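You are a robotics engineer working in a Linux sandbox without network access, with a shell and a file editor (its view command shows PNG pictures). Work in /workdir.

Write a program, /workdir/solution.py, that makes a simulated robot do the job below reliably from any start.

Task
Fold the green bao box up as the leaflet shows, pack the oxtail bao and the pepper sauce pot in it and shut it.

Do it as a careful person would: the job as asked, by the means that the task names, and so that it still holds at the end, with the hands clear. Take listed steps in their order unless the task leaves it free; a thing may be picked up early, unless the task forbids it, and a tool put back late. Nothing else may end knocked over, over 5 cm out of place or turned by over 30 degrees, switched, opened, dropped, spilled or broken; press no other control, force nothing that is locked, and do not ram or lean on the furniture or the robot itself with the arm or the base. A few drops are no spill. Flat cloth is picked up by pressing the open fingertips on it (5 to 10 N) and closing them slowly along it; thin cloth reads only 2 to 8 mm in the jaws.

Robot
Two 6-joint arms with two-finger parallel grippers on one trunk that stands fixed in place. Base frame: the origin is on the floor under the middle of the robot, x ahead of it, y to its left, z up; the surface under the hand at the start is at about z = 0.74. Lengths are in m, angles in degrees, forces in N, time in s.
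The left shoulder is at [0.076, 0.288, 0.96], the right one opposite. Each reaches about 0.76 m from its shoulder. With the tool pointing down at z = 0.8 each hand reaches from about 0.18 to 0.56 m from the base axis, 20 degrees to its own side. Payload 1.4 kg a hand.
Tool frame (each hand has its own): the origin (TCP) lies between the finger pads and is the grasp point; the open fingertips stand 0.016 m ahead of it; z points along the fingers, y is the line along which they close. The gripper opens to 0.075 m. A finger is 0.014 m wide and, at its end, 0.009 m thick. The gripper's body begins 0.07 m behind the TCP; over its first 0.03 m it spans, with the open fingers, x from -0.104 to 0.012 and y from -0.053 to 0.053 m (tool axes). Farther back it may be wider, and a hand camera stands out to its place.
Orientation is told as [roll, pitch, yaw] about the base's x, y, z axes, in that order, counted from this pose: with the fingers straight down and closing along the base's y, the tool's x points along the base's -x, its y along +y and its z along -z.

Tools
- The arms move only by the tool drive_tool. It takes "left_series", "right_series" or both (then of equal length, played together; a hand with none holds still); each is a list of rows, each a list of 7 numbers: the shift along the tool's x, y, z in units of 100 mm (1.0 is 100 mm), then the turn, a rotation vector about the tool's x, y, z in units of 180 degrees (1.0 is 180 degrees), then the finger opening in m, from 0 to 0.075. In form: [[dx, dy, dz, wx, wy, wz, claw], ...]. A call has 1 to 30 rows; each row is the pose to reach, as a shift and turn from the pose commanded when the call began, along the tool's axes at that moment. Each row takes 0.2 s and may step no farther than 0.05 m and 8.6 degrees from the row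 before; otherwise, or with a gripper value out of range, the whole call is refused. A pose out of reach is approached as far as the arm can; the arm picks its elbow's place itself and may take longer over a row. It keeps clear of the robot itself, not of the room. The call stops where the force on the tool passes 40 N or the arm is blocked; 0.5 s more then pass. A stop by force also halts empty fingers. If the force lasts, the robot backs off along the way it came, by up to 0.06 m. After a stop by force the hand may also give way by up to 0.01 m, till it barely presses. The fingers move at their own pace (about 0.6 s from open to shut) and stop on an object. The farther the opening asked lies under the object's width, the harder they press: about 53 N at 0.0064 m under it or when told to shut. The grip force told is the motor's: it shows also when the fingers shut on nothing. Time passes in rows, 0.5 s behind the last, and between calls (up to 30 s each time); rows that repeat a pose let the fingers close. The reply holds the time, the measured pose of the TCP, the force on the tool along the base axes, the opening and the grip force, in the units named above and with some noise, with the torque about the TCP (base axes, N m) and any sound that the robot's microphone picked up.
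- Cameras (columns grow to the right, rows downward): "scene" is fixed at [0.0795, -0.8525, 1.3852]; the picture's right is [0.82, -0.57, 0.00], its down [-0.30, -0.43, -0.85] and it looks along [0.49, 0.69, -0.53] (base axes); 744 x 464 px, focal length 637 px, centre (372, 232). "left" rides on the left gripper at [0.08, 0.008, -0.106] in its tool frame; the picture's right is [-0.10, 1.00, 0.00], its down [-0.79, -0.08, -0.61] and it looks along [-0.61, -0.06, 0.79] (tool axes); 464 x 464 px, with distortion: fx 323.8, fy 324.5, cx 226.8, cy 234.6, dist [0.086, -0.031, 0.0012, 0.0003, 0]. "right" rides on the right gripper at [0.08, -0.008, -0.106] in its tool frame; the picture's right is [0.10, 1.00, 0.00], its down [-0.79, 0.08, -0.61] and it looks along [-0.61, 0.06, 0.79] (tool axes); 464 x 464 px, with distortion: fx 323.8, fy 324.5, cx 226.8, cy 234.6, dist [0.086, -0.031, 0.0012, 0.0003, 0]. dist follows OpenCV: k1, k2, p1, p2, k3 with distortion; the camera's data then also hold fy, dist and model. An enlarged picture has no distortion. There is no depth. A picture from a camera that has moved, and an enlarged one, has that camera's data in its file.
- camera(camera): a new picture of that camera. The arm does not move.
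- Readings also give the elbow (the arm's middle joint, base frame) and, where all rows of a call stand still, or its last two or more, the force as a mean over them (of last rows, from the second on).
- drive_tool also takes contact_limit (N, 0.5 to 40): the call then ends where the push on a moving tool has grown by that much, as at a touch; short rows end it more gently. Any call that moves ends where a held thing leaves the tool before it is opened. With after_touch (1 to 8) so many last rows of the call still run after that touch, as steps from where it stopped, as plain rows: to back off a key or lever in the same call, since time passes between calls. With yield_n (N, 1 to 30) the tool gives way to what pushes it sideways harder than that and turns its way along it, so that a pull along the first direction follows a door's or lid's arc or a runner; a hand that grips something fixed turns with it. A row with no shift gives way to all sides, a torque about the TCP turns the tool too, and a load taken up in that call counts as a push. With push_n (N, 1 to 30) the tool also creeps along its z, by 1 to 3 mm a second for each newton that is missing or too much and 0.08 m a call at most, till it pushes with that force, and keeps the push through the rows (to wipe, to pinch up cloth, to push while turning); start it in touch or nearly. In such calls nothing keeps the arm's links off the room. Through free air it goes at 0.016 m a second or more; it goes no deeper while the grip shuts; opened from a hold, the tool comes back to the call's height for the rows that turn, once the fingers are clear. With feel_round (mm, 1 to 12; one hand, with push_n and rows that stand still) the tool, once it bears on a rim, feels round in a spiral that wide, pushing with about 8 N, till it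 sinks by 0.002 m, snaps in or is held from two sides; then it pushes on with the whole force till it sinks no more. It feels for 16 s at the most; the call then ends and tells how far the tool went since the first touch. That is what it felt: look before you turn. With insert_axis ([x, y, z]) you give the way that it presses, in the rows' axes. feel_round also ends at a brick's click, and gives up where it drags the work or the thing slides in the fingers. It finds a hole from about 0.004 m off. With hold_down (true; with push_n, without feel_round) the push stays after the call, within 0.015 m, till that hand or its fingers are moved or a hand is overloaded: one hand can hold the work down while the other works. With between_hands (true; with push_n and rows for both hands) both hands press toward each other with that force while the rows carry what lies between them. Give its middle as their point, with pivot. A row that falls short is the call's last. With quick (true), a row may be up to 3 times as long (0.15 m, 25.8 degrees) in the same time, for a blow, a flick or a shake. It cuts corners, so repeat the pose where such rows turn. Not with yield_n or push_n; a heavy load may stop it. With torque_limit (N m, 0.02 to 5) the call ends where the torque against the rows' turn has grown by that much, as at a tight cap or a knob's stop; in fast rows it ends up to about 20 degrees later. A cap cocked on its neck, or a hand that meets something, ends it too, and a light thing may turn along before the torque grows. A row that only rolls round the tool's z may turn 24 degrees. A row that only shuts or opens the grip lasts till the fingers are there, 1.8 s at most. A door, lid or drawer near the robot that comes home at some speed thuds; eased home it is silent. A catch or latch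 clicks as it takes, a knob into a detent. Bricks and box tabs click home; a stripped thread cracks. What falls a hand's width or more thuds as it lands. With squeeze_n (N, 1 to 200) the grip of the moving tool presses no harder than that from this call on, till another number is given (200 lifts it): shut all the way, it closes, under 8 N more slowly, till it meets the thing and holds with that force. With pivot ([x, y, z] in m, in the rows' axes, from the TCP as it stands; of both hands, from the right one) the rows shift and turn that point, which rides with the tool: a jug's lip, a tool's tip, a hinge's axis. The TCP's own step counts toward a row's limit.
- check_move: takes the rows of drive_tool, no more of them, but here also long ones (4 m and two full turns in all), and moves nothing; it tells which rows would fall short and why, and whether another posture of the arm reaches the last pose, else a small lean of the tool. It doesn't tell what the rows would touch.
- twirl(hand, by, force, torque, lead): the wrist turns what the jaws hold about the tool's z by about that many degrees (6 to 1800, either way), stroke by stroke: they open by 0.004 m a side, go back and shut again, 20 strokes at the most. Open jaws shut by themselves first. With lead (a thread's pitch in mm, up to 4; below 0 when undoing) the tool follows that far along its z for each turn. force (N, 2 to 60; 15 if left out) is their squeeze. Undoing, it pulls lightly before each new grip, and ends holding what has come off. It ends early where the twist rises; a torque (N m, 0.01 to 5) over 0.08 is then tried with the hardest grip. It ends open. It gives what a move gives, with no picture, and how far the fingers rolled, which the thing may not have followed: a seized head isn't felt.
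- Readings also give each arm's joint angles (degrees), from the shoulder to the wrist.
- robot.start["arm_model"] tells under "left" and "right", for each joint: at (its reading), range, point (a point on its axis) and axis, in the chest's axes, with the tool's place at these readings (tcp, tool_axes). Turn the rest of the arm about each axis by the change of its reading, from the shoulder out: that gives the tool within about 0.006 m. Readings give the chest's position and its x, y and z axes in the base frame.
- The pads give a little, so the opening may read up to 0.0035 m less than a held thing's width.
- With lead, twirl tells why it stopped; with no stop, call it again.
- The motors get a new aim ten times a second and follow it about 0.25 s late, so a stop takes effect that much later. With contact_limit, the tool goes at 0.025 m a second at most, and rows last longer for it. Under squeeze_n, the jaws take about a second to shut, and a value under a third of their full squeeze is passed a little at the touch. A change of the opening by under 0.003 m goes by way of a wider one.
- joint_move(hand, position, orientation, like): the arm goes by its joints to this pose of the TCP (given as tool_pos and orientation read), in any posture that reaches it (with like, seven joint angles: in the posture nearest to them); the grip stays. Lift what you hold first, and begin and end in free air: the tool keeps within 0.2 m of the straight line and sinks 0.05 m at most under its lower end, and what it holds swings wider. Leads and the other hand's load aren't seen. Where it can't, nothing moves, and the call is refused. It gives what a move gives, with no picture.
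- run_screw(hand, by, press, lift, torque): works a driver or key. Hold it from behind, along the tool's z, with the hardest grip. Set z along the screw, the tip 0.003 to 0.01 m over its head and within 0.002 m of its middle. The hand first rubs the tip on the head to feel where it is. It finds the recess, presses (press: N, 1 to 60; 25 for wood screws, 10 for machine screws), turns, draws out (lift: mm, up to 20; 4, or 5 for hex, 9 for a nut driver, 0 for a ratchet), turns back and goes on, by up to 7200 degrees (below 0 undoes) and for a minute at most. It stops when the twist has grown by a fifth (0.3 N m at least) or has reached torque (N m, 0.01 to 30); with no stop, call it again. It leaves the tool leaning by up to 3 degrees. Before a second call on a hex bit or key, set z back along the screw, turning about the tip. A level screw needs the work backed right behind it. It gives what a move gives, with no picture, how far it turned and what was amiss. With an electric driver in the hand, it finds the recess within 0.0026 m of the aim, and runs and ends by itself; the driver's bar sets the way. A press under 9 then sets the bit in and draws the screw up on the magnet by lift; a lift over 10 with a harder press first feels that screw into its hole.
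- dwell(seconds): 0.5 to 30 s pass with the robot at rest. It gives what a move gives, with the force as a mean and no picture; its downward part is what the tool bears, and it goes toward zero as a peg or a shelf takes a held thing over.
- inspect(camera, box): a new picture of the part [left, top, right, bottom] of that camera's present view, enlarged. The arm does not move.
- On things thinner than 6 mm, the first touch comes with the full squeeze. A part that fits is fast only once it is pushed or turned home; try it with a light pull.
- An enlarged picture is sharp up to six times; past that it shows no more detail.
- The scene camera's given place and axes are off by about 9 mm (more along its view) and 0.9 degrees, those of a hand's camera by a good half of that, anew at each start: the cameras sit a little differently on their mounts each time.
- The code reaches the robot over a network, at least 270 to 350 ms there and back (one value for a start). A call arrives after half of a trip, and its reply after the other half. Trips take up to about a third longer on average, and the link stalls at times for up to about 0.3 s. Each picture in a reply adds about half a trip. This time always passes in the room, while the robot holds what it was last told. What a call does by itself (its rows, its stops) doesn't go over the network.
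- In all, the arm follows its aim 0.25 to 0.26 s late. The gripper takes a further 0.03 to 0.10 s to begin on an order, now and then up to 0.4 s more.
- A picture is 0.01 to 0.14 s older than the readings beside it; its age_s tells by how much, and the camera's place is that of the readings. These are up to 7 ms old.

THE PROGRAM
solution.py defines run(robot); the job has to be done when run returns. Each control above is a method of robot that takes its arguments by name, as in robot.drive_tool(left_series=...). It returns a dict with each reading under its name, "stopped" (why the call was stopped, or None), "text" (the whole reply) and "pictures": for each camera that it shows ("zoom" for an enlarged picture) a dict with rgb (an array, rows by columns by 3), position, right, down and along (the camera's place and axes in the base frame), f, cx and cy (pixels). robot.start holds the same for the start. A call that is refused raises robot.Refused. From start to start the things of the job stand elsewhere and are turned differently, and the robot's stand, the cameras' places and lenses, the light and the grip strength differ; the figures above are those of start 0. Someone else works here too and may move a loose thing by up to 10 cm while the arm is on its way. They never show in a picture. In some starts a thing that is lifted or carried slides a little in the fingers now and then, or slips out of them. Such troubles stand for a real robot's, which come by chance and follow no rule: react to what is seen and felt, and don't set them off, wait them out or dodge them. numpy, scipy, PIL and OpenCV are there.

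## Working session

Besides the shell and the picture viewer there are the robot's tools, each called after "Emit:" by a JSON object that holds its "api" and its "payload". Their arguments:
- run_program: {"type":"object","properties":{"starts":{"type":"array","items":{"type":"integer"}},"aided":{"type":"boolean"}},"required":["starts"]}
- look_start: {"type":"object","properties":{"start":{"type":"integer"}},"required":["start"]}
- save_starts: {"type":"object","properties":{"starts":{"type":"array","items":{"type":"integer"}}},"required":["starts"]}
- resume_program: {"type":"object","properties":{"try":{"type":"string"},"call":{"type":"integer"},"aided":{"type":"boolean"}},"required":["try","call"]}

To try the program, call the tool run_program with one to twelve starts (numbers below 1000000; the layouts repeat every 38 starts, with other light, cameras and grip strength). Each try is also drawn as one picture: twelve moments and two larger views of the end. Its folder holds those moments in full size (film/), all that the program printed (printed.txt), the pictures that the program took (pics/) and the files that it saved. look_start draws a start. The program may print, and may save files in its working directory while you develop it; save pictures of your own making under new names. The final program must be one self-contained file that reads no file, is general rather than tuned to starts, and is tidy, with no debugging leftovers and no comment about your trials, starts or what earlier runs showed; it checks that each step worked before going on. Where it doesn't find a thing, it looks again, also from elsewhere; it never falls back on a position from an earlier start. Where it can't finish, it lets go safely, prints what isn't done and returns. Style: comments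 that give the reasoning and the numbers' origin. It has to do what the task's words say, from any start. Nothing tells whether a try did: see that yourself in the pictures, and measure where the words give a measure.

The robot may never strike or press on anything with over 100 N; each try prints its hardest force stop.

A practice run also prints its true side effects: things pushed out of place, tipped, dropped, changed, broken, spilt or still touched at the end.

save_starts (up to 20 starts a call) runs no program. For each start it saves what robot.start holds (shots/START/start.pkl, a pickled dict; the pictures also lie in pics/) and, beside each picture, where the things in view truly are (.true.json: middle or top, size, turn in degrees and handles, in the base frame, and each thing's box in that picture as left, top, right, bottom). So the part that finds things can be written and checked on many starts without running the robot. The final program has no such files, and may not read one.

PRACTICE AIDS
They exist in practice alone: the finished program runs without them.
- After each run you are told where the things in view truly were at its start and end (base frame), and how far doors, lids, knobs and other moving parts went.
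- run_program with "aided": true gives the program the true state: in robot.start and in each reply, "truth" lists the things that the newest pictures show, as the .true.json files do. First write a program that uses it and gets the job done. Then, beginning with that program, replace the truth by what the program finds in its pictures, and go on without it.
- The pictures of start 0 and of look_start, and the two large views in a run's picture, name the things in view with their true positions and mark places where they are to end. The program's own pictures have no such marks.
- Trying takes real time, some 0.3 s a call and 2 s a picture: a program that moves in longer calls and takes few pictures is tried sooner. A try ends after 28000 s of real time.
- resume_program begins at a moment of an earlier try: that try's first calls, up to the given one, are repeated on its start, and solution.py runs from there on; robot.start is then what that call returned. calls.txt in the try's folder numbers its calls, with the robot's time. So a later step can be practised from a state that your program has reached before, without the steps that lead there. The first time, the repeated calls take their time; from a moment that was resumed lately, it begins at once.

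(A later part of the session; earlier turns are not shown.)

View /workdir/runs/088_start25/film.png

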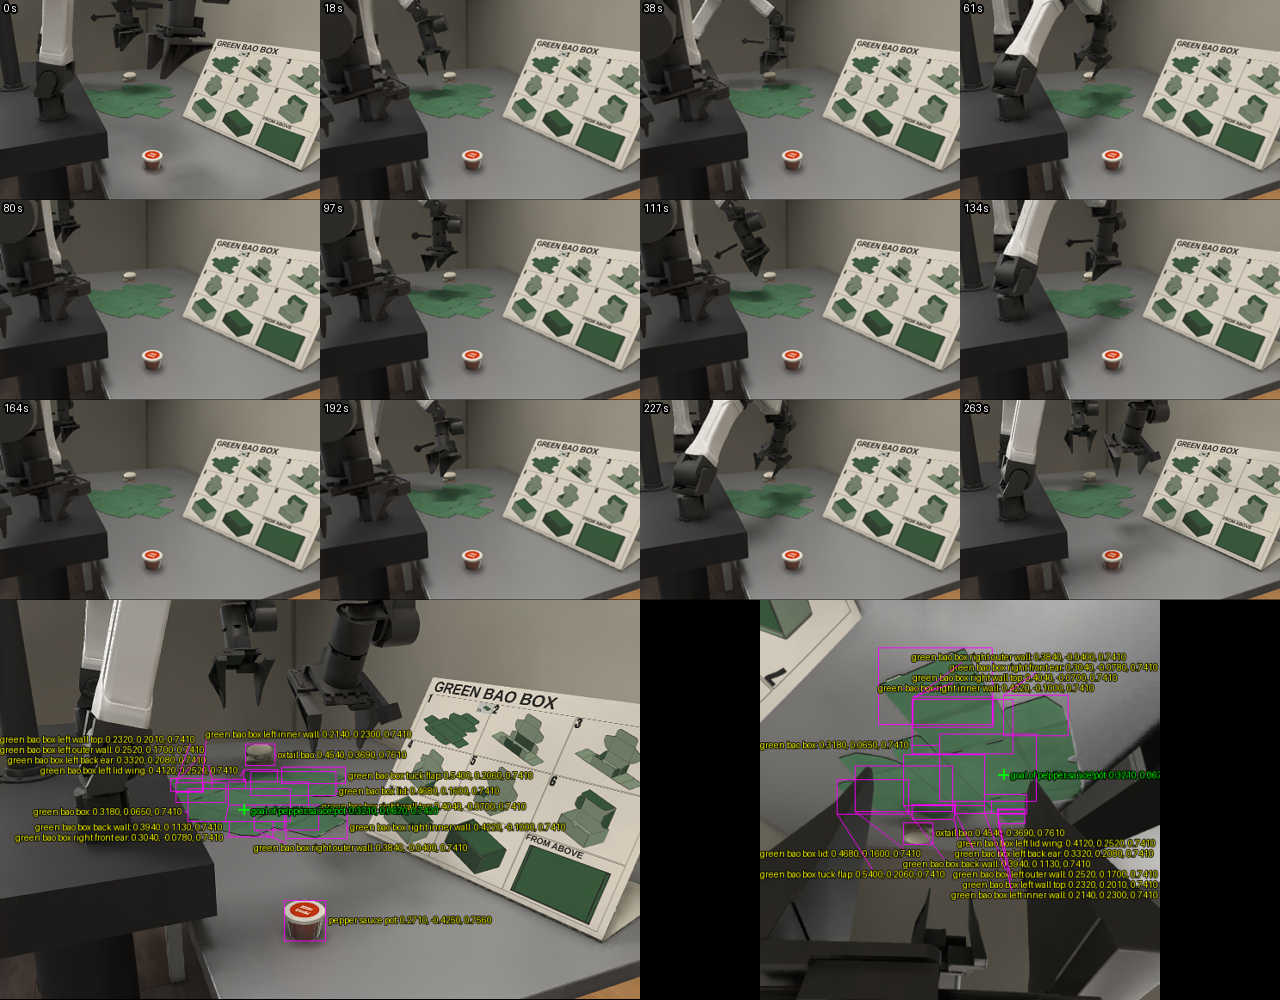

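View /workdir/runs/088_start26/film.png

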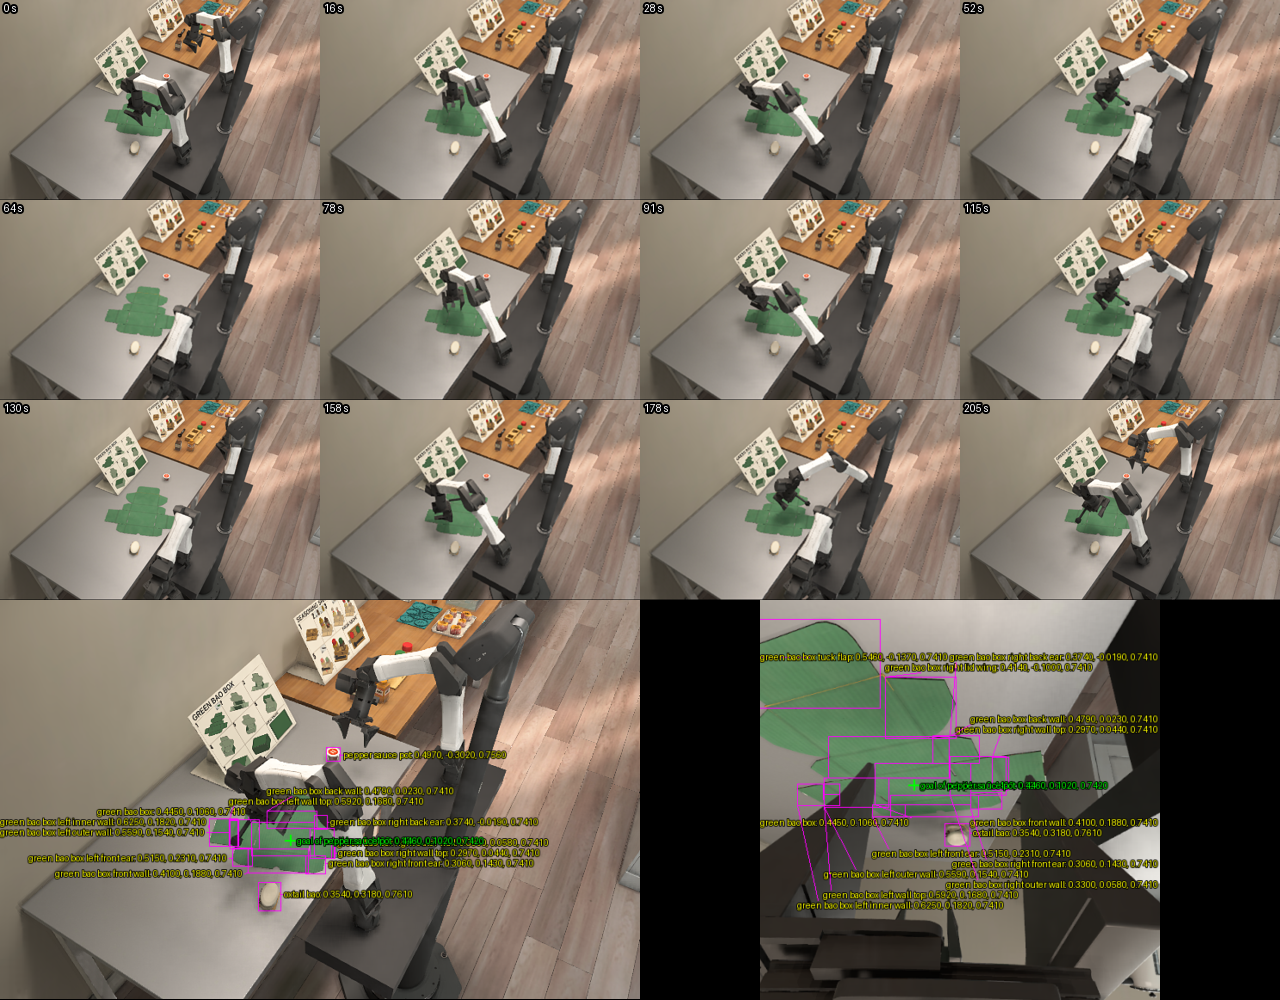

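```bash
cd /workdir; cat new/c_view.py; head -30 runs/088_start25/calls.txt | cut -c1-300; cat runs/088_start25/pics/005_left.json; ls; ls dev
```

```text
# ---------------------------------------------------------------- pictures

def grown(mask, pixels):
    return cv2.dilate(mask.astype(np.uint8), np.ones((2 * pixels + 1,) * 2, np.uint8)) > 0


def sample(image, uv, outside=0.0):
    uv = np.asarray(uv, np.float32)
    return cv2.remap(image.astype(np.float32, copy=False), uv[..., 0], uv[..., 1], cv2.INTER_LINEAR,
                     borderMode=cv2.BORDER_CONSTANT, borderValue=(outside,) * 3)


def told_camera(picture):
    axes = np.array([picture[key] for key in ("right", "down", "along")]).T
    return pose(Rotation.from_matrix(axes).as_matrix(), picture["position"])


class View:
    """A picture freed of lens distortion, its camera's true pose, and what the robot hides in it."""

    def __init__(self, picture, camera, hulls=(), play=0.005):
        self.camera = camera
        self.play = play             # by how many radians the camera may look past its pose
        self.f = np.array([picture["f"], picture.get("fy", picture["f"])])
        self.centre = np.array([picture["cx"], picture["cy"]]) - 0.5      # pixel centres at whole numbers
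        lens = np.array([[self.f[0], 0, self.centre[0]], [0, self.f[1], self.centre[1]], [0, 0, 1]])
        distortion = np.array(picture.get("dist", np.zeros(5)), float)
        self.rgb = cv2.undistort(picture["rgb"].astype(np.float32), lens, distortion)
        self.light = self.rgb.mean(2)
        self.green = self.rgb[..., 1] - 0.5 * (self.rgb[..., 0] + self.rgb[..., 2])
        # Green lies 0.3 to 0.6 of the brightness over red and blue on the card, 0.06 at most on grey.
        red, green, blue = cv2.split(cv2.GaussianBlur(self.rgb, (0, 0), 0.8))
        self.card = (green - np.maximum(red, blue) > 0.09 * green + 2) & (self.light > 0)
        robot = np.zeros(self.light.shape, np.uint8)
        for hull in hulls:
            if apply(inv(camera), hull)[:, 2].min() > 0.02:
                cv2.fillConvexPoly(robot, cv2.convexHull(self.pixels(hull).astype(np.int32)), 1)
        border = cv2.undistort(np.ones_like(self.light), lens, distortion) < 0.99
        self.blocked = grown((grown(robot, max(8, int(0.008 * self.f[0]))) & ~self.card) | border, 2)

    def pixels(self, P, camera=None):
        """Where points of the base frame show."""
        Q = apply(inv(self.camera if camera is None else camera), P)
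        return np.clip(Q[..., :2] / np.maximum(Q[..., 2:], 1e-3), -9, 9) * self.f + self.centre

    def from_above(self, image, height, low, high, cell):
        """An image laid onto a level plane (rows along x, columns along y), and where it is known."""
        xs, ys = (np.arange(a, b, cell) for a, b in zip(low, high))
        uv = self.pixels(np.stack(np.meshgrid(xs, ys, [TABLE + height], indexing="ij"), -1)[:, :, 0])
        return sample(image, uv), sample(self.blocked, uv, 1.0) < 0.5


def find_blank(view, turns):
    """The pose of the flat blank that best covers the green in a view, and the share that agrees."""
    cell, low = 0.005, np.array([-0.15, -0.75])
    card, known = view.from_above(view.card, 0, low, (1.0, 0.85), cell)
    evidence = ((2 * card - 1) * known).astype(np.float32)
    grid = np.stack(np.meshgrid(*[np.arange(-64, 65) * cell] * 2, [0], indexing="ij"), -1)[:, :, 0]
    best = (-np.inf,)
    for turn in turns:
        shape = panel_at(grid @ rz(turn)) >= 0
        template = (2.0 * shape - grown(shape, 5)).astype(np.float32)
        _, score, _, (column, row) = cv2.minMaxLoc(cv2.matchTemplate(evidence, template, cv2.TM_CCORR))
        if score > best[0]:
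            shown = (np.abs(template) * known[row:row + 129, column:column + 129]).sum()
            best = (score, lying(*(low + (np.array([row, column]) + 64) * cell), turn),
                    score / max(shown, 0.5 * np.abs(template).sum()))
    return best[1:]


def find_edges(view, uv, normals, reach, strength):
    """Search along normals for the strongest edge: its offset in pixels, and its strength."""
    offsets = np.arange(-reach - 1, reach + 1.01, 0.5)
    line = uv[:, None] + normals[:, None] * offsets[:, None]
    found = np.where(sample(view.blocked, line, 1.0) > 0, 0, strength(line))
    peak = np.argmax((found * (1 - 0.4 * (offsets / reach) ** 2))[:, 2:-2], 1) + 2
    near = peak[:, None] + np.arange(-2, 3)
    values = np.take_along_axis(found, near, 1)
    weights = np.maximum(values - 0.6 * values[:, 2:3], 0) + 1e-9
    return (weights * offsets[near]).sum(1) / weights.sum(1), values[:, 2]


def image_normals(uv, ahead):
    along = ahead - uv
    length = np.linalg.norm(along, axis=1) + 1e-9
    return along[:, ::-1] * [1, -1] / length[:, None], length


def fit_camera(view, box):
    """Set a view's camera to the pose from which the flat blank's outline fits; gives the points that do."""
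    points = apply(box, RIMS.point[RIMS.outline] + UP * CARD / 2)
    ahead, out = (points + 0.2 * v[RIMS.outline] @ box[:3, :3].T for v in (RIMS.along, 0.004 * RIMS.out))
    first, x = view.camera, np.zeros(6)
    for reach in (22, 12, 6, 3, 3):
        uv = view.pixels(points)
        normals = image_normals(uv, view.pixels(ahead))[0]
        normals *= np.sign((normals * (view.pixels(out) - uv)).sum(1))[:, None]
        offset, step = find_edges(view, uv, normals, reach, lambda line: (
            sample(view.green, line - normals[:, None]) - sample(view.green, line + normals[:, None])))
        good = step > 8
        wanted = (uv * normals).sum(1) + offset

        def misses(x):
            shown = view.pixels(points, first @ pose(rot(x[3:]), x[:3]))
            return np.r_[((shown * normals).sum(1) - wanted)[good], x / spread * reach * 0.2]

        spread = np.array([0.01] * 3 + [0.06] * 3)
        fit = least_squares(misses, x, loss="cauchy", f_scale=max(0.5, reach / 6), x_scale=spread)
        x = fit.x
        view.camera = first @ pose(rot(x[3:]), x[:3])
    return int((np.abs(fit.fun[:-6]) < 1).sum())


def find_item(view, item, low, high):
    """The item's pose, and how much of its oval shows an edge with the item's tint inside.

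    The table may be lighter or darker than the item, so of the brightness only the edge's line counts.
    Slopes as gentle as a shadow's are taken out.
    """
    cell = 0.0015
    logs, known = view.from_above(np.log(view.rgb + 15), item.height, low, high, cell)

    def slope(image, blur, wide, faint):       # as a complex number, of length 1 on a clear edge
        rows, columns = np.gradient(cv2.GaussianBlur(image, (0, 0), blur) - cv2.GaussianBlur(image, (0, 0), wide))
        return (rows + 1j * columns) / np.sqrt(rows ** 2 + columns ** 2 + faint ** 2) * ~grown(~known, 3)

    tint, light = 0.4 * slope(logs @ item.tint, 1.3, 6, 0.008), 0.6 * slope(logs.mean(2), 0.8, 3, 0.01) ** 2
    maps = [cv2.GaussianBlur(part.astype(np.float32), (0, 0), 0.8) for z in (tint, light) for part in (z.real, z.imag)]
    circle = np.exp(1j * np.linspace(0, 2 * np.pi, 96, endpoint=False))
    long, short = np.array(item.half_axes) / cell
    best = (-1, None)
    for turn in np.arange(0, 180, 180 if item.round else 4):
        turned = np.exp(1j * np.radians(turn))
        rim = (long * circle.real + 1j * short * circle.imag) * turned
        inward = -np.exp(1j * np.angle(short * circle.real + 1j * long * circle.imag)) * turned
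        cells, score = tuple(np.round([rim.real + 30, rim.imag + 30]).astype(int)), 0
        for image, wanted in zip(maps, (inward.real, inward.imag, (inward ** 2).real, (inward ** 2).imag)):
            kernel = np.zeros((61, 61), np.float32)
            np.add.at(kernel, cells, wanted / len(rim))
            score = score + cv2.filter2D(image, -1, kernel, borderType=cv2.BORDER_CONSTANT)
        _, top, _, (column, row) = cv2.minMaxLoc(score)
        if top > best[0]:
            best = top, pose(rz(turn), np.r_[np.array(low) + np.array([row, column]) * cell, TABLE])
    return best[1], best[0]
1 3.5 s drive_tool
2 3.9 s camera
3 4.6 s inspect
4 8.4 s drive_tool
5 8.8 s camera
6 11.2 s drive_tool
7 11.6 s camera
8 14.5 s drive_tool
9 14.9 s camera
10 17.8 s drive_tool
11 18.2 s camera
12 21.1 s drive_tool
13 21.5 s camera
14 24.5 s drive_tool
15 24.9 s camera
16 27.8 s drive_tool
17 28.2 s camera
18 31.1 s drive_tool
19 31.5 s camera
20 34.7 s drive_tool
21 35.1 s camera
22 38.1 s drive_tool
23 38.4 s camera
24 42.2 s drive_tool
25 47.3 s drive_tool
26 47.7 s camera
27 50.2 s drive_tool
28 50.6 s camera
29 53.6 s drive_tool
30 54.0 s camera
{"position": [0.217, 0.1741, 1.0693], "right": [0.0956, 0.9954, -0.0092], "down": [0.8094, -0.0723, 0.5828], "along": [0.5794, -0.0631, -0.8126], "f": 323.8, "cx": 226.8, "cy": 234.6, "fy": 324.5, "dist": [0.086, -0.031, 0.0012, 0.0003, 0], "model": "radial", "age_s": 0.084}NOTES.md
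body.py
brief.py
build.py
clear.py
dev
dry.py
dry1.py
dry2.py
e1.py
e2.py
e3.py
ed.py
errmodel.py
fitcal.py
geo1.py
jumps.py
jumps2.py
lag.py
layouts.py
lg.sh
lib.py
mk.py
new
new_080
new_081
new_082
new_083
new_084
new_085
new_086
new_087
new_088
offline.py
pics
plan1.py
plan2.py
plan3.py
plan4.py
plan5.py
plan6.py
plan7.py
plan8.py
plan9.py
reach.py
rect.py
runs
shots
show.sh
solution.py
src
src_074
start0
sum.sh
t1.py
t_again.py
t_aside.py
t_aside2.py
t_caught.py
t_caught2.py
t_drag.py
t_lid.py
t_lidlog.py
t_opt.py
t_over.py
t_over2.py
t_pack.py
t_reopen.py
t_reopen2.py
tables.py
tchroma.py
te.py
ti.py
ti2.py
tile.py
tips.py
tp.py
tq.py
tshow.py
tv.py
tvi.py
v
faults.py
faults.txt
lock
once.py
only0.py
resume.txt
spy.py
truth.py
twice.py
```

```bash
cd /workdir; cat new/a_base.py new/b_model.py new/d_arm.py new/e_hands.py
```

```text
"""Fold the bao box as its leaflet shows, pack the bao and the sauce pot, and shut the lid.

The card springs back to about 0.55 of the angle that it was folded to, so every crease is folded
far past the right angle. The arms read their own place only to some degrees, so they are first
calibrated on the flat blank. After each step a model of the blank is fitted to the pictures, and
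the step is repeated where the fit shows that it did not take.
"""
import re
from itertools import product

import cv2
import numpy as np
from scipy.optimize import least_squares
from scipy.spatial import cKDTree
from scipy.spatial.transform import Rotation

TABLE = 0.74
UP = np.array([0, 0, 1.0])
DOWN = np.diag([-1.0, 1.0, -1.0])       # a tool's axes at orientation [0, 0, 0]


class Failure(Exception):
    """A step could not be done; the text says which."""


class Stopped(Failure):
    """A move ended early or missed what it was to take; the step may be tried again."""


# ---------------------------------------------------------------- poses (4 x 4, m and degrees)

def rot(vec):
    """Rotation matrix of a rotation vector in radians."""
    return cv2.Rodrigues(np.asarray(vec, float).reshape(3, 1))[0]


def rotvec(R):
    return Rotation.from_matrix(R).as_rotvec()


def rx(deg):
    return rot([np.radians(deg), 0, 0])


def ry(deg):
    return rot([0, np.radians(deg), 0])


def rz(deg):
    return rot([0, 0, np.radians(deg)])


def pose(R=None, p=(0, 0, 0)):
    T = np.eye(4)
    if R is not None:
        T[:3, :3] = R
    T[:3, 3] = p
    return T


def inv(T):
    return pose(T[:3, :3].T, -T[:3, :3].T @ T[:3, 3])


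def apply(T, P):
    return np.asarray(P, float) @ T[:3, :3].T + T[:3, 3]


def about(point, vec):
    """The motion that turns by a rotation vector about an axis through a point."""
    R = rot(vec)
    return pose(R, np.asarray(point) - R @ point)


def blend(A, B, share):
    R = rot(share * rotvec(B[:3, :3] @ A[:3, :3].T)) @ A[:3, :3]
    return pose(R, (1 - share) * A[:3, 3] + share * B[:3, 3])


def gap(A, B):
    """Distance and angle between two poses."""
    return (np.linalg.norm(A[:3, 3] - B[:3, 3]),
            np.degrees(np.linalg.norm(rotvec(A[:3, :3] @ B[:3, :3].T))))


def heading(T):
    return np.degrees(np.arctan2(T[1, 0], T[0, 0]))


def unit(v):
    v = np.asarray(v, float)
    return v / np.linalg.norm(v)


def corners(xs, ys, zs):
    return np.array([[x, y, z] for x in xs for y in ys for z in zs], float)


def steps(a, b, size=9):
    return np.linspace(a, b, int(np.ceil(abs(b - a) / size)) + 1)


def keyed(keys, x):
    """The row of a table that belongs to x, by its first column."""
    keys = np.array(keys, float)
    return [np.interp(x, keys[:, 0], column) for column in keys[:, 1:].T]
# ---------------------------------------------------------------- the blank
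# The box's frame: origin in the middle of the floor, x toward the lid, y to the left, z up from the
# card's mid-plane. The sizes (mm) were measured on a rectified picture of the flat blank.

CARD = 0.0016
SIDES = ("left", "right")


def blank_panels():
    """name -> (parent, a point of its crease, the axis that folds it up, its outline)."""
    def whole(half):
        return half + [(x, -y) for x, y in reversed(half)]

    notch = [(-111.3, 0.1), (-112.8, 5.5), (-116.8, 9.5), (-122.3, 11)]
    tuck = [(232.4, 78.2), (271.8, 78.2), (280.2, 76.6), (287.3, 71.8), (292.1, 64.7), (293.8, 56.3)]
    ear = [(58.5, 88.6), (58.5, 136), (62.5, 139.8), (105.3, 139.8), (119.3, 115), (121, 88.6)]
    wing = [(125, 82.5), (126.2, 91.5), (129.8, 101.5), (136.2, 111.3), (145.2, 121), (156.8, 130.9),
            (170.5, 140.8), (206.3, 140.8), (227.5, 82.5)]
    outer = [(-56.6, 90.7), (-56.6, 157.7), (56.6, 157.7), (56.6, 90.7)]
    top = [(-53.5, 157.7), (-53.4, 162.5), (53.4, 162.5), (53.5, 157.7)]
    inner = [(-53.4, 162.5), (-50.6, 227.4), (50.6, 227.4), (53.4, 162.5)]
    panels = {"floor": (None, (0, 0), (0, 1), whole([(-56, 90.7), (56, 90.7)])),
              "front": ("floor", (-56, 0), (0, 1), whole(notch + [(-122.3, 88.6), (-56, 88.6)])),
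              "back": ("floor", (56, 0), (0, -1), whole([(56, 88.6), (122.9, 88.6)])),
              "lid": ("back", (122.9, 0), (0, -1), whole([(122.9, 82.5), (232.4, 82.5)])),
              "tuck": ("lid", (232.4, 0), (0, -1), whole(tuck))}
    for side, s in zip(SIDES, (1, -1)):
        for name, parent, outline in (
                ("front ear", "front", [(-x, y) for x, y in ear]), ("back ear", "back", ear),
                ("outer", "floor", outer), ("top", side + " outer", top), ("inner", side + " top", inner),
                ("wing", "lid", wing)):
            panels[side + " " + name] = (
                parent, (0, s * outline[0][1]), (s, 0), [(x, s * y) for x, y in outline])
    return {name: (parent, np.r_[point, 0] / 1000, np.r_[axis, 0.0],
                   np.c_[outline, np.zeros(len(outline))] / 1000)
            for name, (parent, point, axis, outline) in panels.items()}


PANELS = blank_panels()
NAMES = list(PANELS)
CREASES = NAMES[1:]          # a crease is named after the panel that it carries


def panel_frames(folds):
    """Where each panel's flat coordinates go, in the box's frame, at these crease angles."""
    frames = {}
    for name, (parent, point, axis, _) in PANELS.items():
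        frames[name] = np.eye(4) if parent is None else (
            frames[parent] @ about(point, axis * np.radians(folds.get(name, 0.0))))
    return frames


def lying(x, y, turn):
    """The pose of a box whose floor lies on the table."""
    return pose(rz(turn), (x, y, TABLE + CARD / 2))


def blank_raster():
    """The flat blank in cells of 1 mm about the floor's middle: each cell's panel, or -1."""
    raster = np.full((641, 641), -1, np.int16)
    for number, name in enumerate(NAMES):
        cells = np.round((PANELS[name][3][:, 1::-1] * 1000 + 320) * 16).astype(np.int32)
        cv2.fillPoly(raster, [cells], number, shift=4)
    return raster


RASTER = blank_raster()


def panel_at(P):
    cells = np.clip(np.nan_to_num(P[..., :2]) * 1000 + 320.5, 0, 640).astype(int)
    return RASTER[cells[..., 0], cells[..., 1]]


class Rims:
    """Points about 4 mm apart along the panels' edges, flat; a crease counts once."""

    def __init__(self):
        panel, point, along = [], [], []
        for number, name in enumerate(NAMES):
            outline = PANELS[name][3]
            if cv2.contourArea(outline[:, :2].astype(np.float32), True) < 0:
                outline = outline[::-1]
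            for a, b in zip(outline, np.roll(outline, -1, 0)):
                count = max(1, round(np.linalg.norm(b - a) / 0.004))
                panel += [number] * count
                point += [a + (b - a) * (k + 0.5) / count for k in range(count)]
                along += [(b - a) / count] * count
        panel, point, along = np.array(panel), np.array(point), np.array(along)
        out = np.cross(along, UP) / np.linalg.norm(along, axis=1)[:, None]
        beyond = panel_at(point + 0.002 * out)
        parent = np.array([NAMES.index(PANELS[name][0] or name) for name in NAMES])
        keep = (beyond != parent[panel]) & (beyond != panel)
        self.panel, self.point, self.along, self.out = panel[keep], point[keep], along[keep], out[keep]
        self.crease = np.where((beyond > 0) & (parent[beyond] == panel), beyond, 0)[keep]
        self.outline = panel_at(self.point + 0.005 * self.out) < 0


RIMS = Rims()
# ---------------------------------------------------------------- the arms

TIP, THICK, HALF = 0.016, 0.009, 0.007     # a fingertip: ahead of the TCP, its thickness, half its width
OPEN = 0.075
FULL = 200                                 # the squeeze_n that lifts the limit on the grip
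STIFFNESS = np.array([80, 80, 80, 12, 12, 10.0])                # N m per radian, from pressing on the table
FRICTION = np.radians([0.17, 0.33, 0.30, 0.20, 0.25, 0.25])     # how far a moving joint trails in free air
HAND = [corners((-0.104, 0.012), (-0.06, 0.06), (-0.09, -0.058)),          # the gripper's body,
        corners((-0.075, -0.013), (-0.031, 0.031), (-0.2, -0.09)),         # its motor
        corners((-0.02, 0.102), (-0.022, 0.022), (-0.128, -0.092))]        # and its camera
BALL = 1.1 * np.r_[np.eye(3), -np.eye(3), corners(*[(-0.58, 0.58)] * 3)]


def read_pose(reply, side):
    R = Rotation.from_euler("xyz", reply[side + "_orientation"], degrees=True).as_matrix()
    return pose(R @ DOWN, reply[side + "_tool_pos"])


def row_to(T, grip, command):
    D = inv(command) @ T
    return np.r_[D[:3, 3] * 10, rotvec(D[:3, :3]) / np.pi, np.clip(grip, 0, OPEN)].tolist()


class Aim:
    """A true tool pose, with the opening and a force that the tool's point `at` is to exert there."""

    def __init__(self, target, grip=None, push=(0, 0, 0), at=(0, 0, TIP)):
        self.target, self.grip, self.push, self.at = target, grip, np.array(push, float), at


class Arm:
    """One arm: its kinematics, and how its true pose differs from the pose that it reads."""

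    def __init__(self, start, side):
        model = start["arm_model"][side]
        self.side, self.sign = side, 1 if side == "left" else -1
        self.used = [i for i, (low, high) in enumerate(model["range"]) if high > low]
        chest = pose(np.array(start["chest axes"], float).T, start["chest position"])
        self.zero = np.radians(model["at"])[self.used]
        self.limits = np.radians(model["range"])[self.used]
        self.points = apply(chest, np.array(model["point"])[self.used])
        self.axes = np.array([unit(chest[:3, :3] @ model["axis"][i]) for i in self.used])
        axes = Rotation.from_matrix(np.array(model["tool_axes"], float).T).as_matrix()
        self.tool = chest @ pose(axes, model["tcp"])
        self.mount = self.told_mount = inv(read_pose(start, side)) @ told_camera(start["pictures"][side])
        self.error = np.zeros((3, 6))      # of each joint: offset, give under load, play
        self.sag = np.zeros(6)             # what weight leaves between command and reading
        self.way = np.zeros(6)             # the way that each joint last went, from -1 to 1
        self.update(start)
        self.command, self.grip = self.read, min(self.width, OPEN)
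        self.lost = False                  # after a stop the command is only roughly known

    def update(self, reply):
        self.read = read_pose(reply, self.side)
        self.q = np.radians(reply[self.side + "_joint angles"])[self.used]
        self.width = reply[self.side + "_grip_width"]
        self.force = np.linalg.norm(reply[self.side + "_force"])

    def forward(self, q):
        """The tool's pose, and each joint's point and axis, at joint angles q."""
        R, t = np.eye(3), np.zeros(3)
        points, axes = np.empty((6, 3)), np.empty((6, 3))
        for j, (p, a, angle) in enumerate(zip(self.points, self.axes, q - self.zero)):
            points[j], axes[j] = R @ p + t, R @ a
            R = R @ rot(a * angle)
            t = points[j] - R @ p
        return pose(R, t) @ self.tool, points, axes

    def inverse(self, target, seed):
        q = np.array(seed, float)
        for _ in range(40):
            T, points, axes = self.forward(q)
            miss = np.r_[target[:3, 3] - T[:3, 3], rotvec(target[:3, :3] @ T[:3, :3].T)]
            if np.abs(miss).max() < 1e-4:
                break
            J = np.vstack([np.cross(axes, T[:3, 3] - points).T, axes.T])
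            step = np.linalg.solve(J.T @ J + 1e-5 * np.eye(6), J.T @ miss)
            q += step * min(1.0, 0.4 / np.abs(step).max())
        astray = np.abs(q - np.clip(q, *self.limits.T)).max() > 0.2       # into a posture that the arm lacks
        return self.inverse(target, self.zero) if astray and seed is not self.zero else q

    def within_limits(self, q, at):
        """Joint angles near q that the arm can take: the point `at` stays, the tool leans instead."""
        low, high = (self.limits + np.radians([2.5, -2.5])).T
        target = self.forward(q)[0]
        for _ in range(8 if ((q < low) | (q > high)).any() else 0):
            q = np.clip(q, low, high)
            free = (q > low) & (q < high)
            T, points, axes = self.forward(q)
            miss = np.r_[apply(target, at) - apply(T, at), 0.02 * rotvec(target[:3, :3] @ T[:3, :3].T)]
            J = np.vstack([np.cross(axes, apply(T, at) - points).T, 0.02 * axes.T]) * free
            q = q + np.linalg.solve(J.T @ J + 1e-6 * np.eye(6), J.T @ miss)
        return q

    def margin(self, target):
        """How many degrees the tightest joint has left at this pose; below 0 it is out of reach."""
        q = self.inverse(target, self.zero)
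        if gap(self.forward(q)[0], target)[0] > 0.001:
            return -90.0
        return np.degrees(min((q - self.limits[:, 0]).min(), (self.limits[:, 1] - q).min()))

    def loads(self, q):
        """What each kind of joint error scales with: 1, gravity's torque, and its sign."""
        T, p, axes = self.forward(q)
        middles = np.array([p[1], (p[1] + p[2]) / 2, (p[2] + p[3]) / 2, (p[3] + p[4]) / 2, p[5],
                            apply(T, [-0.04, 0, -0.09])])
        weights = np.outer([0, 1.4, 1.0, 0.45, 0.4, 0.7], -9.81 * UP)      # rough masses of the links
        moments = np.cumsum(np.cross(middles, weights)[::-1], 0)[::-1]
        torque = ((moments - np.cross(p, np.cumsum(weights[::-1], 0)[::-1])) * axes).sum(1)
        return np.array([np.ones(6), torque / 5, np.tanh(torque / 0.1)])

    def correction(self, q):
        """The motion that takes the pose as read to the true pose."""
        return self.forward(q + (self.error * self.loads(q)).sum(0))[0] @ inv(self.forward(q)[0])

    @property
    def pose(self):
        return self.correction(self.q) @ self.read

    def hulls(self):
        """Convex parts that cover the fingers, the gripper, its motor and camera, and the links."""
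        half = self.width / 2
        parts = [np.r_[corners((-HALF, HALF), (s * half, s * (half + THICK)), [TIP]),
                       corners((-0.074, HALF), (s * half, s * (half + 0.022)), [-0.058])] for s in (1, -1)]
        T, joints = self.pose, self.forward(self.q)[1]
        chain = np.r_[joints[1:5], [apply(T, [-0.044, 0, -0.19])]]
        return [apply(T, part) for part in parts + HAND] + [
            np.r_[a + radius * BALL, b + radius * BALL]
            for a, b, radius in zip(chain, chain[1:], (0.05, 0.075, 0.05, 0.045))]

    def commands(self, aims):
        """The (pose, opening) to command for each aim: soft joints need a lead to move and to push."""
        q, last, grip, result = self.inverse(self.read, self.q), self.pose, self.grip, []
        for aim in aims:
            for share in (0.75, 1.0):
                before = q
                for _ in range(2):
                    q = self.inverse(inv(self.correction(q)) @ blend(last, aim.target, share), q)
                self.way = np.clip(self.way + (q - before) / FRICTION, -1, 1)
            q = self.within_limits(q, aim.at)
            T, points, axes = self.forward(q)
            lead = np.cross(axes, apply(T, aim.at) - points) @ aim.push / STIFFNESS
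            last, grip = aim.target, grip if aim.grip is None else aim.grip
            led = np.clip(q + lead + self.sag + self.way * FRICTION, *(self.limits + np.radians([1, -1])).T)
            result.append((self.forward(led)[0], grip))
        return result


class Rig:
    """Both arms, moved by true poses in the base frame, and what is known of the box."""

    def __init__(self, robot):
        self.robot = robot
        self.left, self.right = self.arms = [Arm(robot.start, side) for side in SIDES]
        self.scene_fix = np.eye(4)         # the motion that takes the scene camera as told to its true pose
        self.scene_known = False           # whether that has been measured
        self.box = self.place = None       # where the box is, and where it belongs for the present step
        self.folds = dict.fromkeys(CREASES, 0.0)       # the creases' angles as the steps expect them
        self.seen = dict(self.folds)                   # and as they were last seen
        self.clicks = 0                                # of tabs going home
        self.locked = set()                            # the sides whose tabs have clicked

    def other(self, arm):
        return self.right if arm is self.left else self.left

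    def note(self, reply):
        self.clicks += str(reply.get("heard", "")).count("click")
        for arm in self.arms:
            arm.update(reply)
        return reply

    def play(self, paths, step=0.03, hold=0, carrying=False, **options):
        """Run {arm: [(commanded pose, opening), ...]} in rows of `step` and 8 degrees at the most."""
        rows = [{arm: (arm.command, arm.grip) for arm in paths}]
        for k in range(max(map(len, paths.values()))):
            last, aims = rows[-1], {arm: path[min(k, len(path) - 1)] for arm, path in paths.items()}
            spans = [np.array(gap(last[arm][0], aims[arm][0])) / [step, 8] for arm in paths]
            count = max(1, int(np.ceil(np.max(spans) - 1e-6)))
            rows += [{arm: (blend(last[arm][0], T, s), last[arm][1] + s * (grip - last[arm][1]))
                      for arm, (T, grip) in aims.items()} for s in np.arange(1, count + 1) / count]
        rows = rows[1:] + rows[-1:] * hold
        while rows:
            series = {arm.side + "_series": [row_to(*row[arm], arm.command) for row in rows[:30]] for arm in paths}
            reply = self.note(self.robot.drive_tool(**series, **options))
            why = reply["stopped"]
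            stop = re.search(r"in row (\d+)", why or "")
            played = min(int(stop[1]) if stop else 30, len(rows))
            for arm in paths:
                arm.command, arm.grip = rows[played - 1][arm]
                arm.lost |= f"{arm.side} hand out of reach" in reply["text"]
            rows = rows[played:]
            if why:       # a stop makes the measured pose the commanded one, of both hands
                resume = {arm: [(arm.command, arm.grip)] for arm in self.arms}
                for arm in self.arms:
                    arm.command, arm.lost = arm.read, True
                # Card that slides out from between the fingers ends a call too, and does no harm.
                if carrying or "left the tool" not in why:
                    raise Stopped(why)
                self.play(resume, carrying=True)

    def move(self, paths, **options):
        """Like play, with a true pose or an Aim, or a list of them, for each arm."""
        paths = {arm: path if isinstance(path, list) else [path] for arm, path in paths.items()}
        self.play({arm: arm.commands([p if isinstance(p, Aim) else Aim(p) for p in path])
                   for arm, path in paths.items()}, **options)

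    def settle(self, paths, **options):
        """Move through free air, and learn from what the soft joints left short."""
        self.move(paths, hold=1, **options)
        for arm, path in paths.items():
            end = path[-1] if isinstance(path, list) else path
            target = end.target if isinstance(end, Aim) else end
            rest = arm.inverse(arm.read, arm.q) + arm.way * FRICTION
            if arm.lost or gap(arm.pose, target)[0] > 0.015:
                arm.command, arm.lost = arm.forward(rest + arm.sag)[0], False
                self.move({arm: end}, hold=1)
            else:
                arm.sag += 0.3 * (np.clip(arm.inverse(arm.command, arm.q) - rest, -0.012, 0.012) - arm.sag)
            if gap(arm.pose, target)[0] > 0.02:
                raise Stopped("a pose was out of reach")

    def swing(self, targets):
        """A long way through free air, with open jaws: even in the joints, it meets none of their ends."""
        paths = {}
        for arm, target in targets.items():
            way = np.linspace(arm.q, arm.inverse(inv(arm.correction(arm.q)) @ target, arm.zero), 5)[1:-1]
            paths[arm] = [Aim(T, OPEN) for T in [arm.correction(q) @ arm.forward(q)[0] for q in way] + [target]]
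        self.settle(paths, step=0.045, squeeze_n=FULL)

    def reaches(self, arm, poses):
        """Whether the robot itself leaves room for the hand to go through these poses."""
        rows = [row_to(inv(arm.correction(arm.q)) @ T, OPEN, arm.command) for T in poses]
        return "fall short" not in self.robot.check_move(**{arm.side + "_series": rows})["text"]

    def hulls(self):
        return self.left.hulls() + self.right.hulls()

    def look(self, arm, play=0.005):
        """The view of a hand's camera."""
        picture = self.robot.camera(camera=arm.side)["pictures"][arm.side]
        arm.read = told_camera(picture) @ inv(arm.told_mount)
        return View(picture, arm.pose @ arm.mount, self.hulls(), play)

    def look_down(self, points=None):
        """The scene camera's view, enlarged on these points if they are given and in it."""
        whole = self.robot.start["pictures"]["scene"]
        if points is not None:
            Q = apply(inv(self.scene_fix @ told_camera(whole)), points)
            uv = Q[:, :2] / Q[:, 2:] * whole["f"] + [whole["cx"], whole["cy"]]
            low, high = (np.clip(v, 0, whole["rgb"].shape[1::-1]) for v in (uv.min(0) - 25, uv.max(0) + 25))
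        if points is None or (high - low).min() < 60:
            picture = self.robot.camera(camera="scene")["pictures"]["scene"]
        else:
            picture = self.robot.inspect(camera="scene", box=np.r_[low, high].round().tolist())["pictures"]["zoom"]
        return View(picture, self.scene_fix @ told_camera(picture), self.hulls(), 0.0007)
# ---------------------------------------------------------------- hand poses
# A hand's angles are (yaw, pitch, roll) as the right hand has them; the left one mirrors them. A pitch
# below 0 leans the hand toward its camera, which keeps the gripper's body off what lies ahead of it.

def hand_axes(arm, yaw, pitch, roll, lean=0.0):
    return ry(-lean) @ rz(-arm.sign * yaw) @ ry(pitch) @ rx(-arm.sign * roll) @ DOWN


def hand_at(arm, tip, angles):
    """The tool pose that puts the middle between the fingertips on a point."""
    R = hand_axes(arm, *angles)
    return pose(R, np.asarray(tip, float) - TIP * R[:, 2])


def touch(rig, arm, point, toward, angles, push=(0, 0, 0), width=0.0, finger=0):
    """The aim that puts a fingertip's foremost corner, seen along `toward`, on a point of the box's frame."""
    R = hand_axes(arm, *angles)
    middle = np.array([0, finger * (width + THICK) / 2, TIP])
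    half = np.array([HALF, THICK / 2 if finger else THICK + width / 2, 0])
    at = middle + half * np.clip(R.T @ toward / 0.15, -1, 1)
    return Aim(rig.box @ pose(R, point - R @ at), width, rig.box[:3, :3] @ push, at)


def press(rig, arm, folds, name, point, angles, force=0.0, **more):
    """The aim that pushes on a point of a panel's outer face while the creases have these angles."""
    frame = panel_frames(folds)[name]
    more.setdefault("push", force * frame[:3, 2])
    return touch(rig, arm, apply(frame, [*point, -CARD / 2]), frame[:3, 2], angles, **more)


def moved(rig, arm, aim, x, outward, z):
    """An aim shifted along the box's axes, without its push."""
    return Aim(pose(None, rig.box[:3, :3] @ [x, arm.sign * outward, z]) @ aim.target, aim.grip)


def beside(arm):
    """From here a hand reaches all its work in a straight line, and sees the box between its fingers."""
    return hand_at(arm, (0.39, arm.sign * 0.22, TABLE + 0.17), (90, -28, 0))


def is_home(arm):
    return gap(arm.pose, beside(arm))[0] < 0.015


def home(rig, *arms):
    away = [arm for arm in arms or rig.arms if not is_home(arm) or arm.grip < OPEN]
    if any(arm.pose[0, 3] < 0.1 for arm in away):       # from back there a straight line meets the trunk
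        rig.swing({arm: beside(arm) for arm in away})
    elif away:
        rig.settle({arm: [beside(arm)] + [Aim(beside(arm), OPEN)] * 2 for arm in away},
                   step=0.045, squeeze_n=FULL)


def retreat(rig, tries=3):
    """After a stop: take the load off, let go, and draw each hand back along its fingers and up."""
    try:
        for arm in rig.arms:
            if not is_home(arm):
                T, grip = arm.pose, min(arm.width + 0.015, OPEN)
                back = pose(None, 0.02 * UP - 0.06 * T[:3, 2]) @ T
                high = pose(None, max(TABLE + 0.14 - back[2, 3], 0) * UP) @ back
                rig.move({arm: [Aim(T), Aim(T, grip), Aim(T), Aim(T), back, high]}, step=0.02, squeeze_n=FULL)
        home(rig)
    except Stopped:
        if tries == 1:
            raise
        retreat(rig, tries - 1)
```

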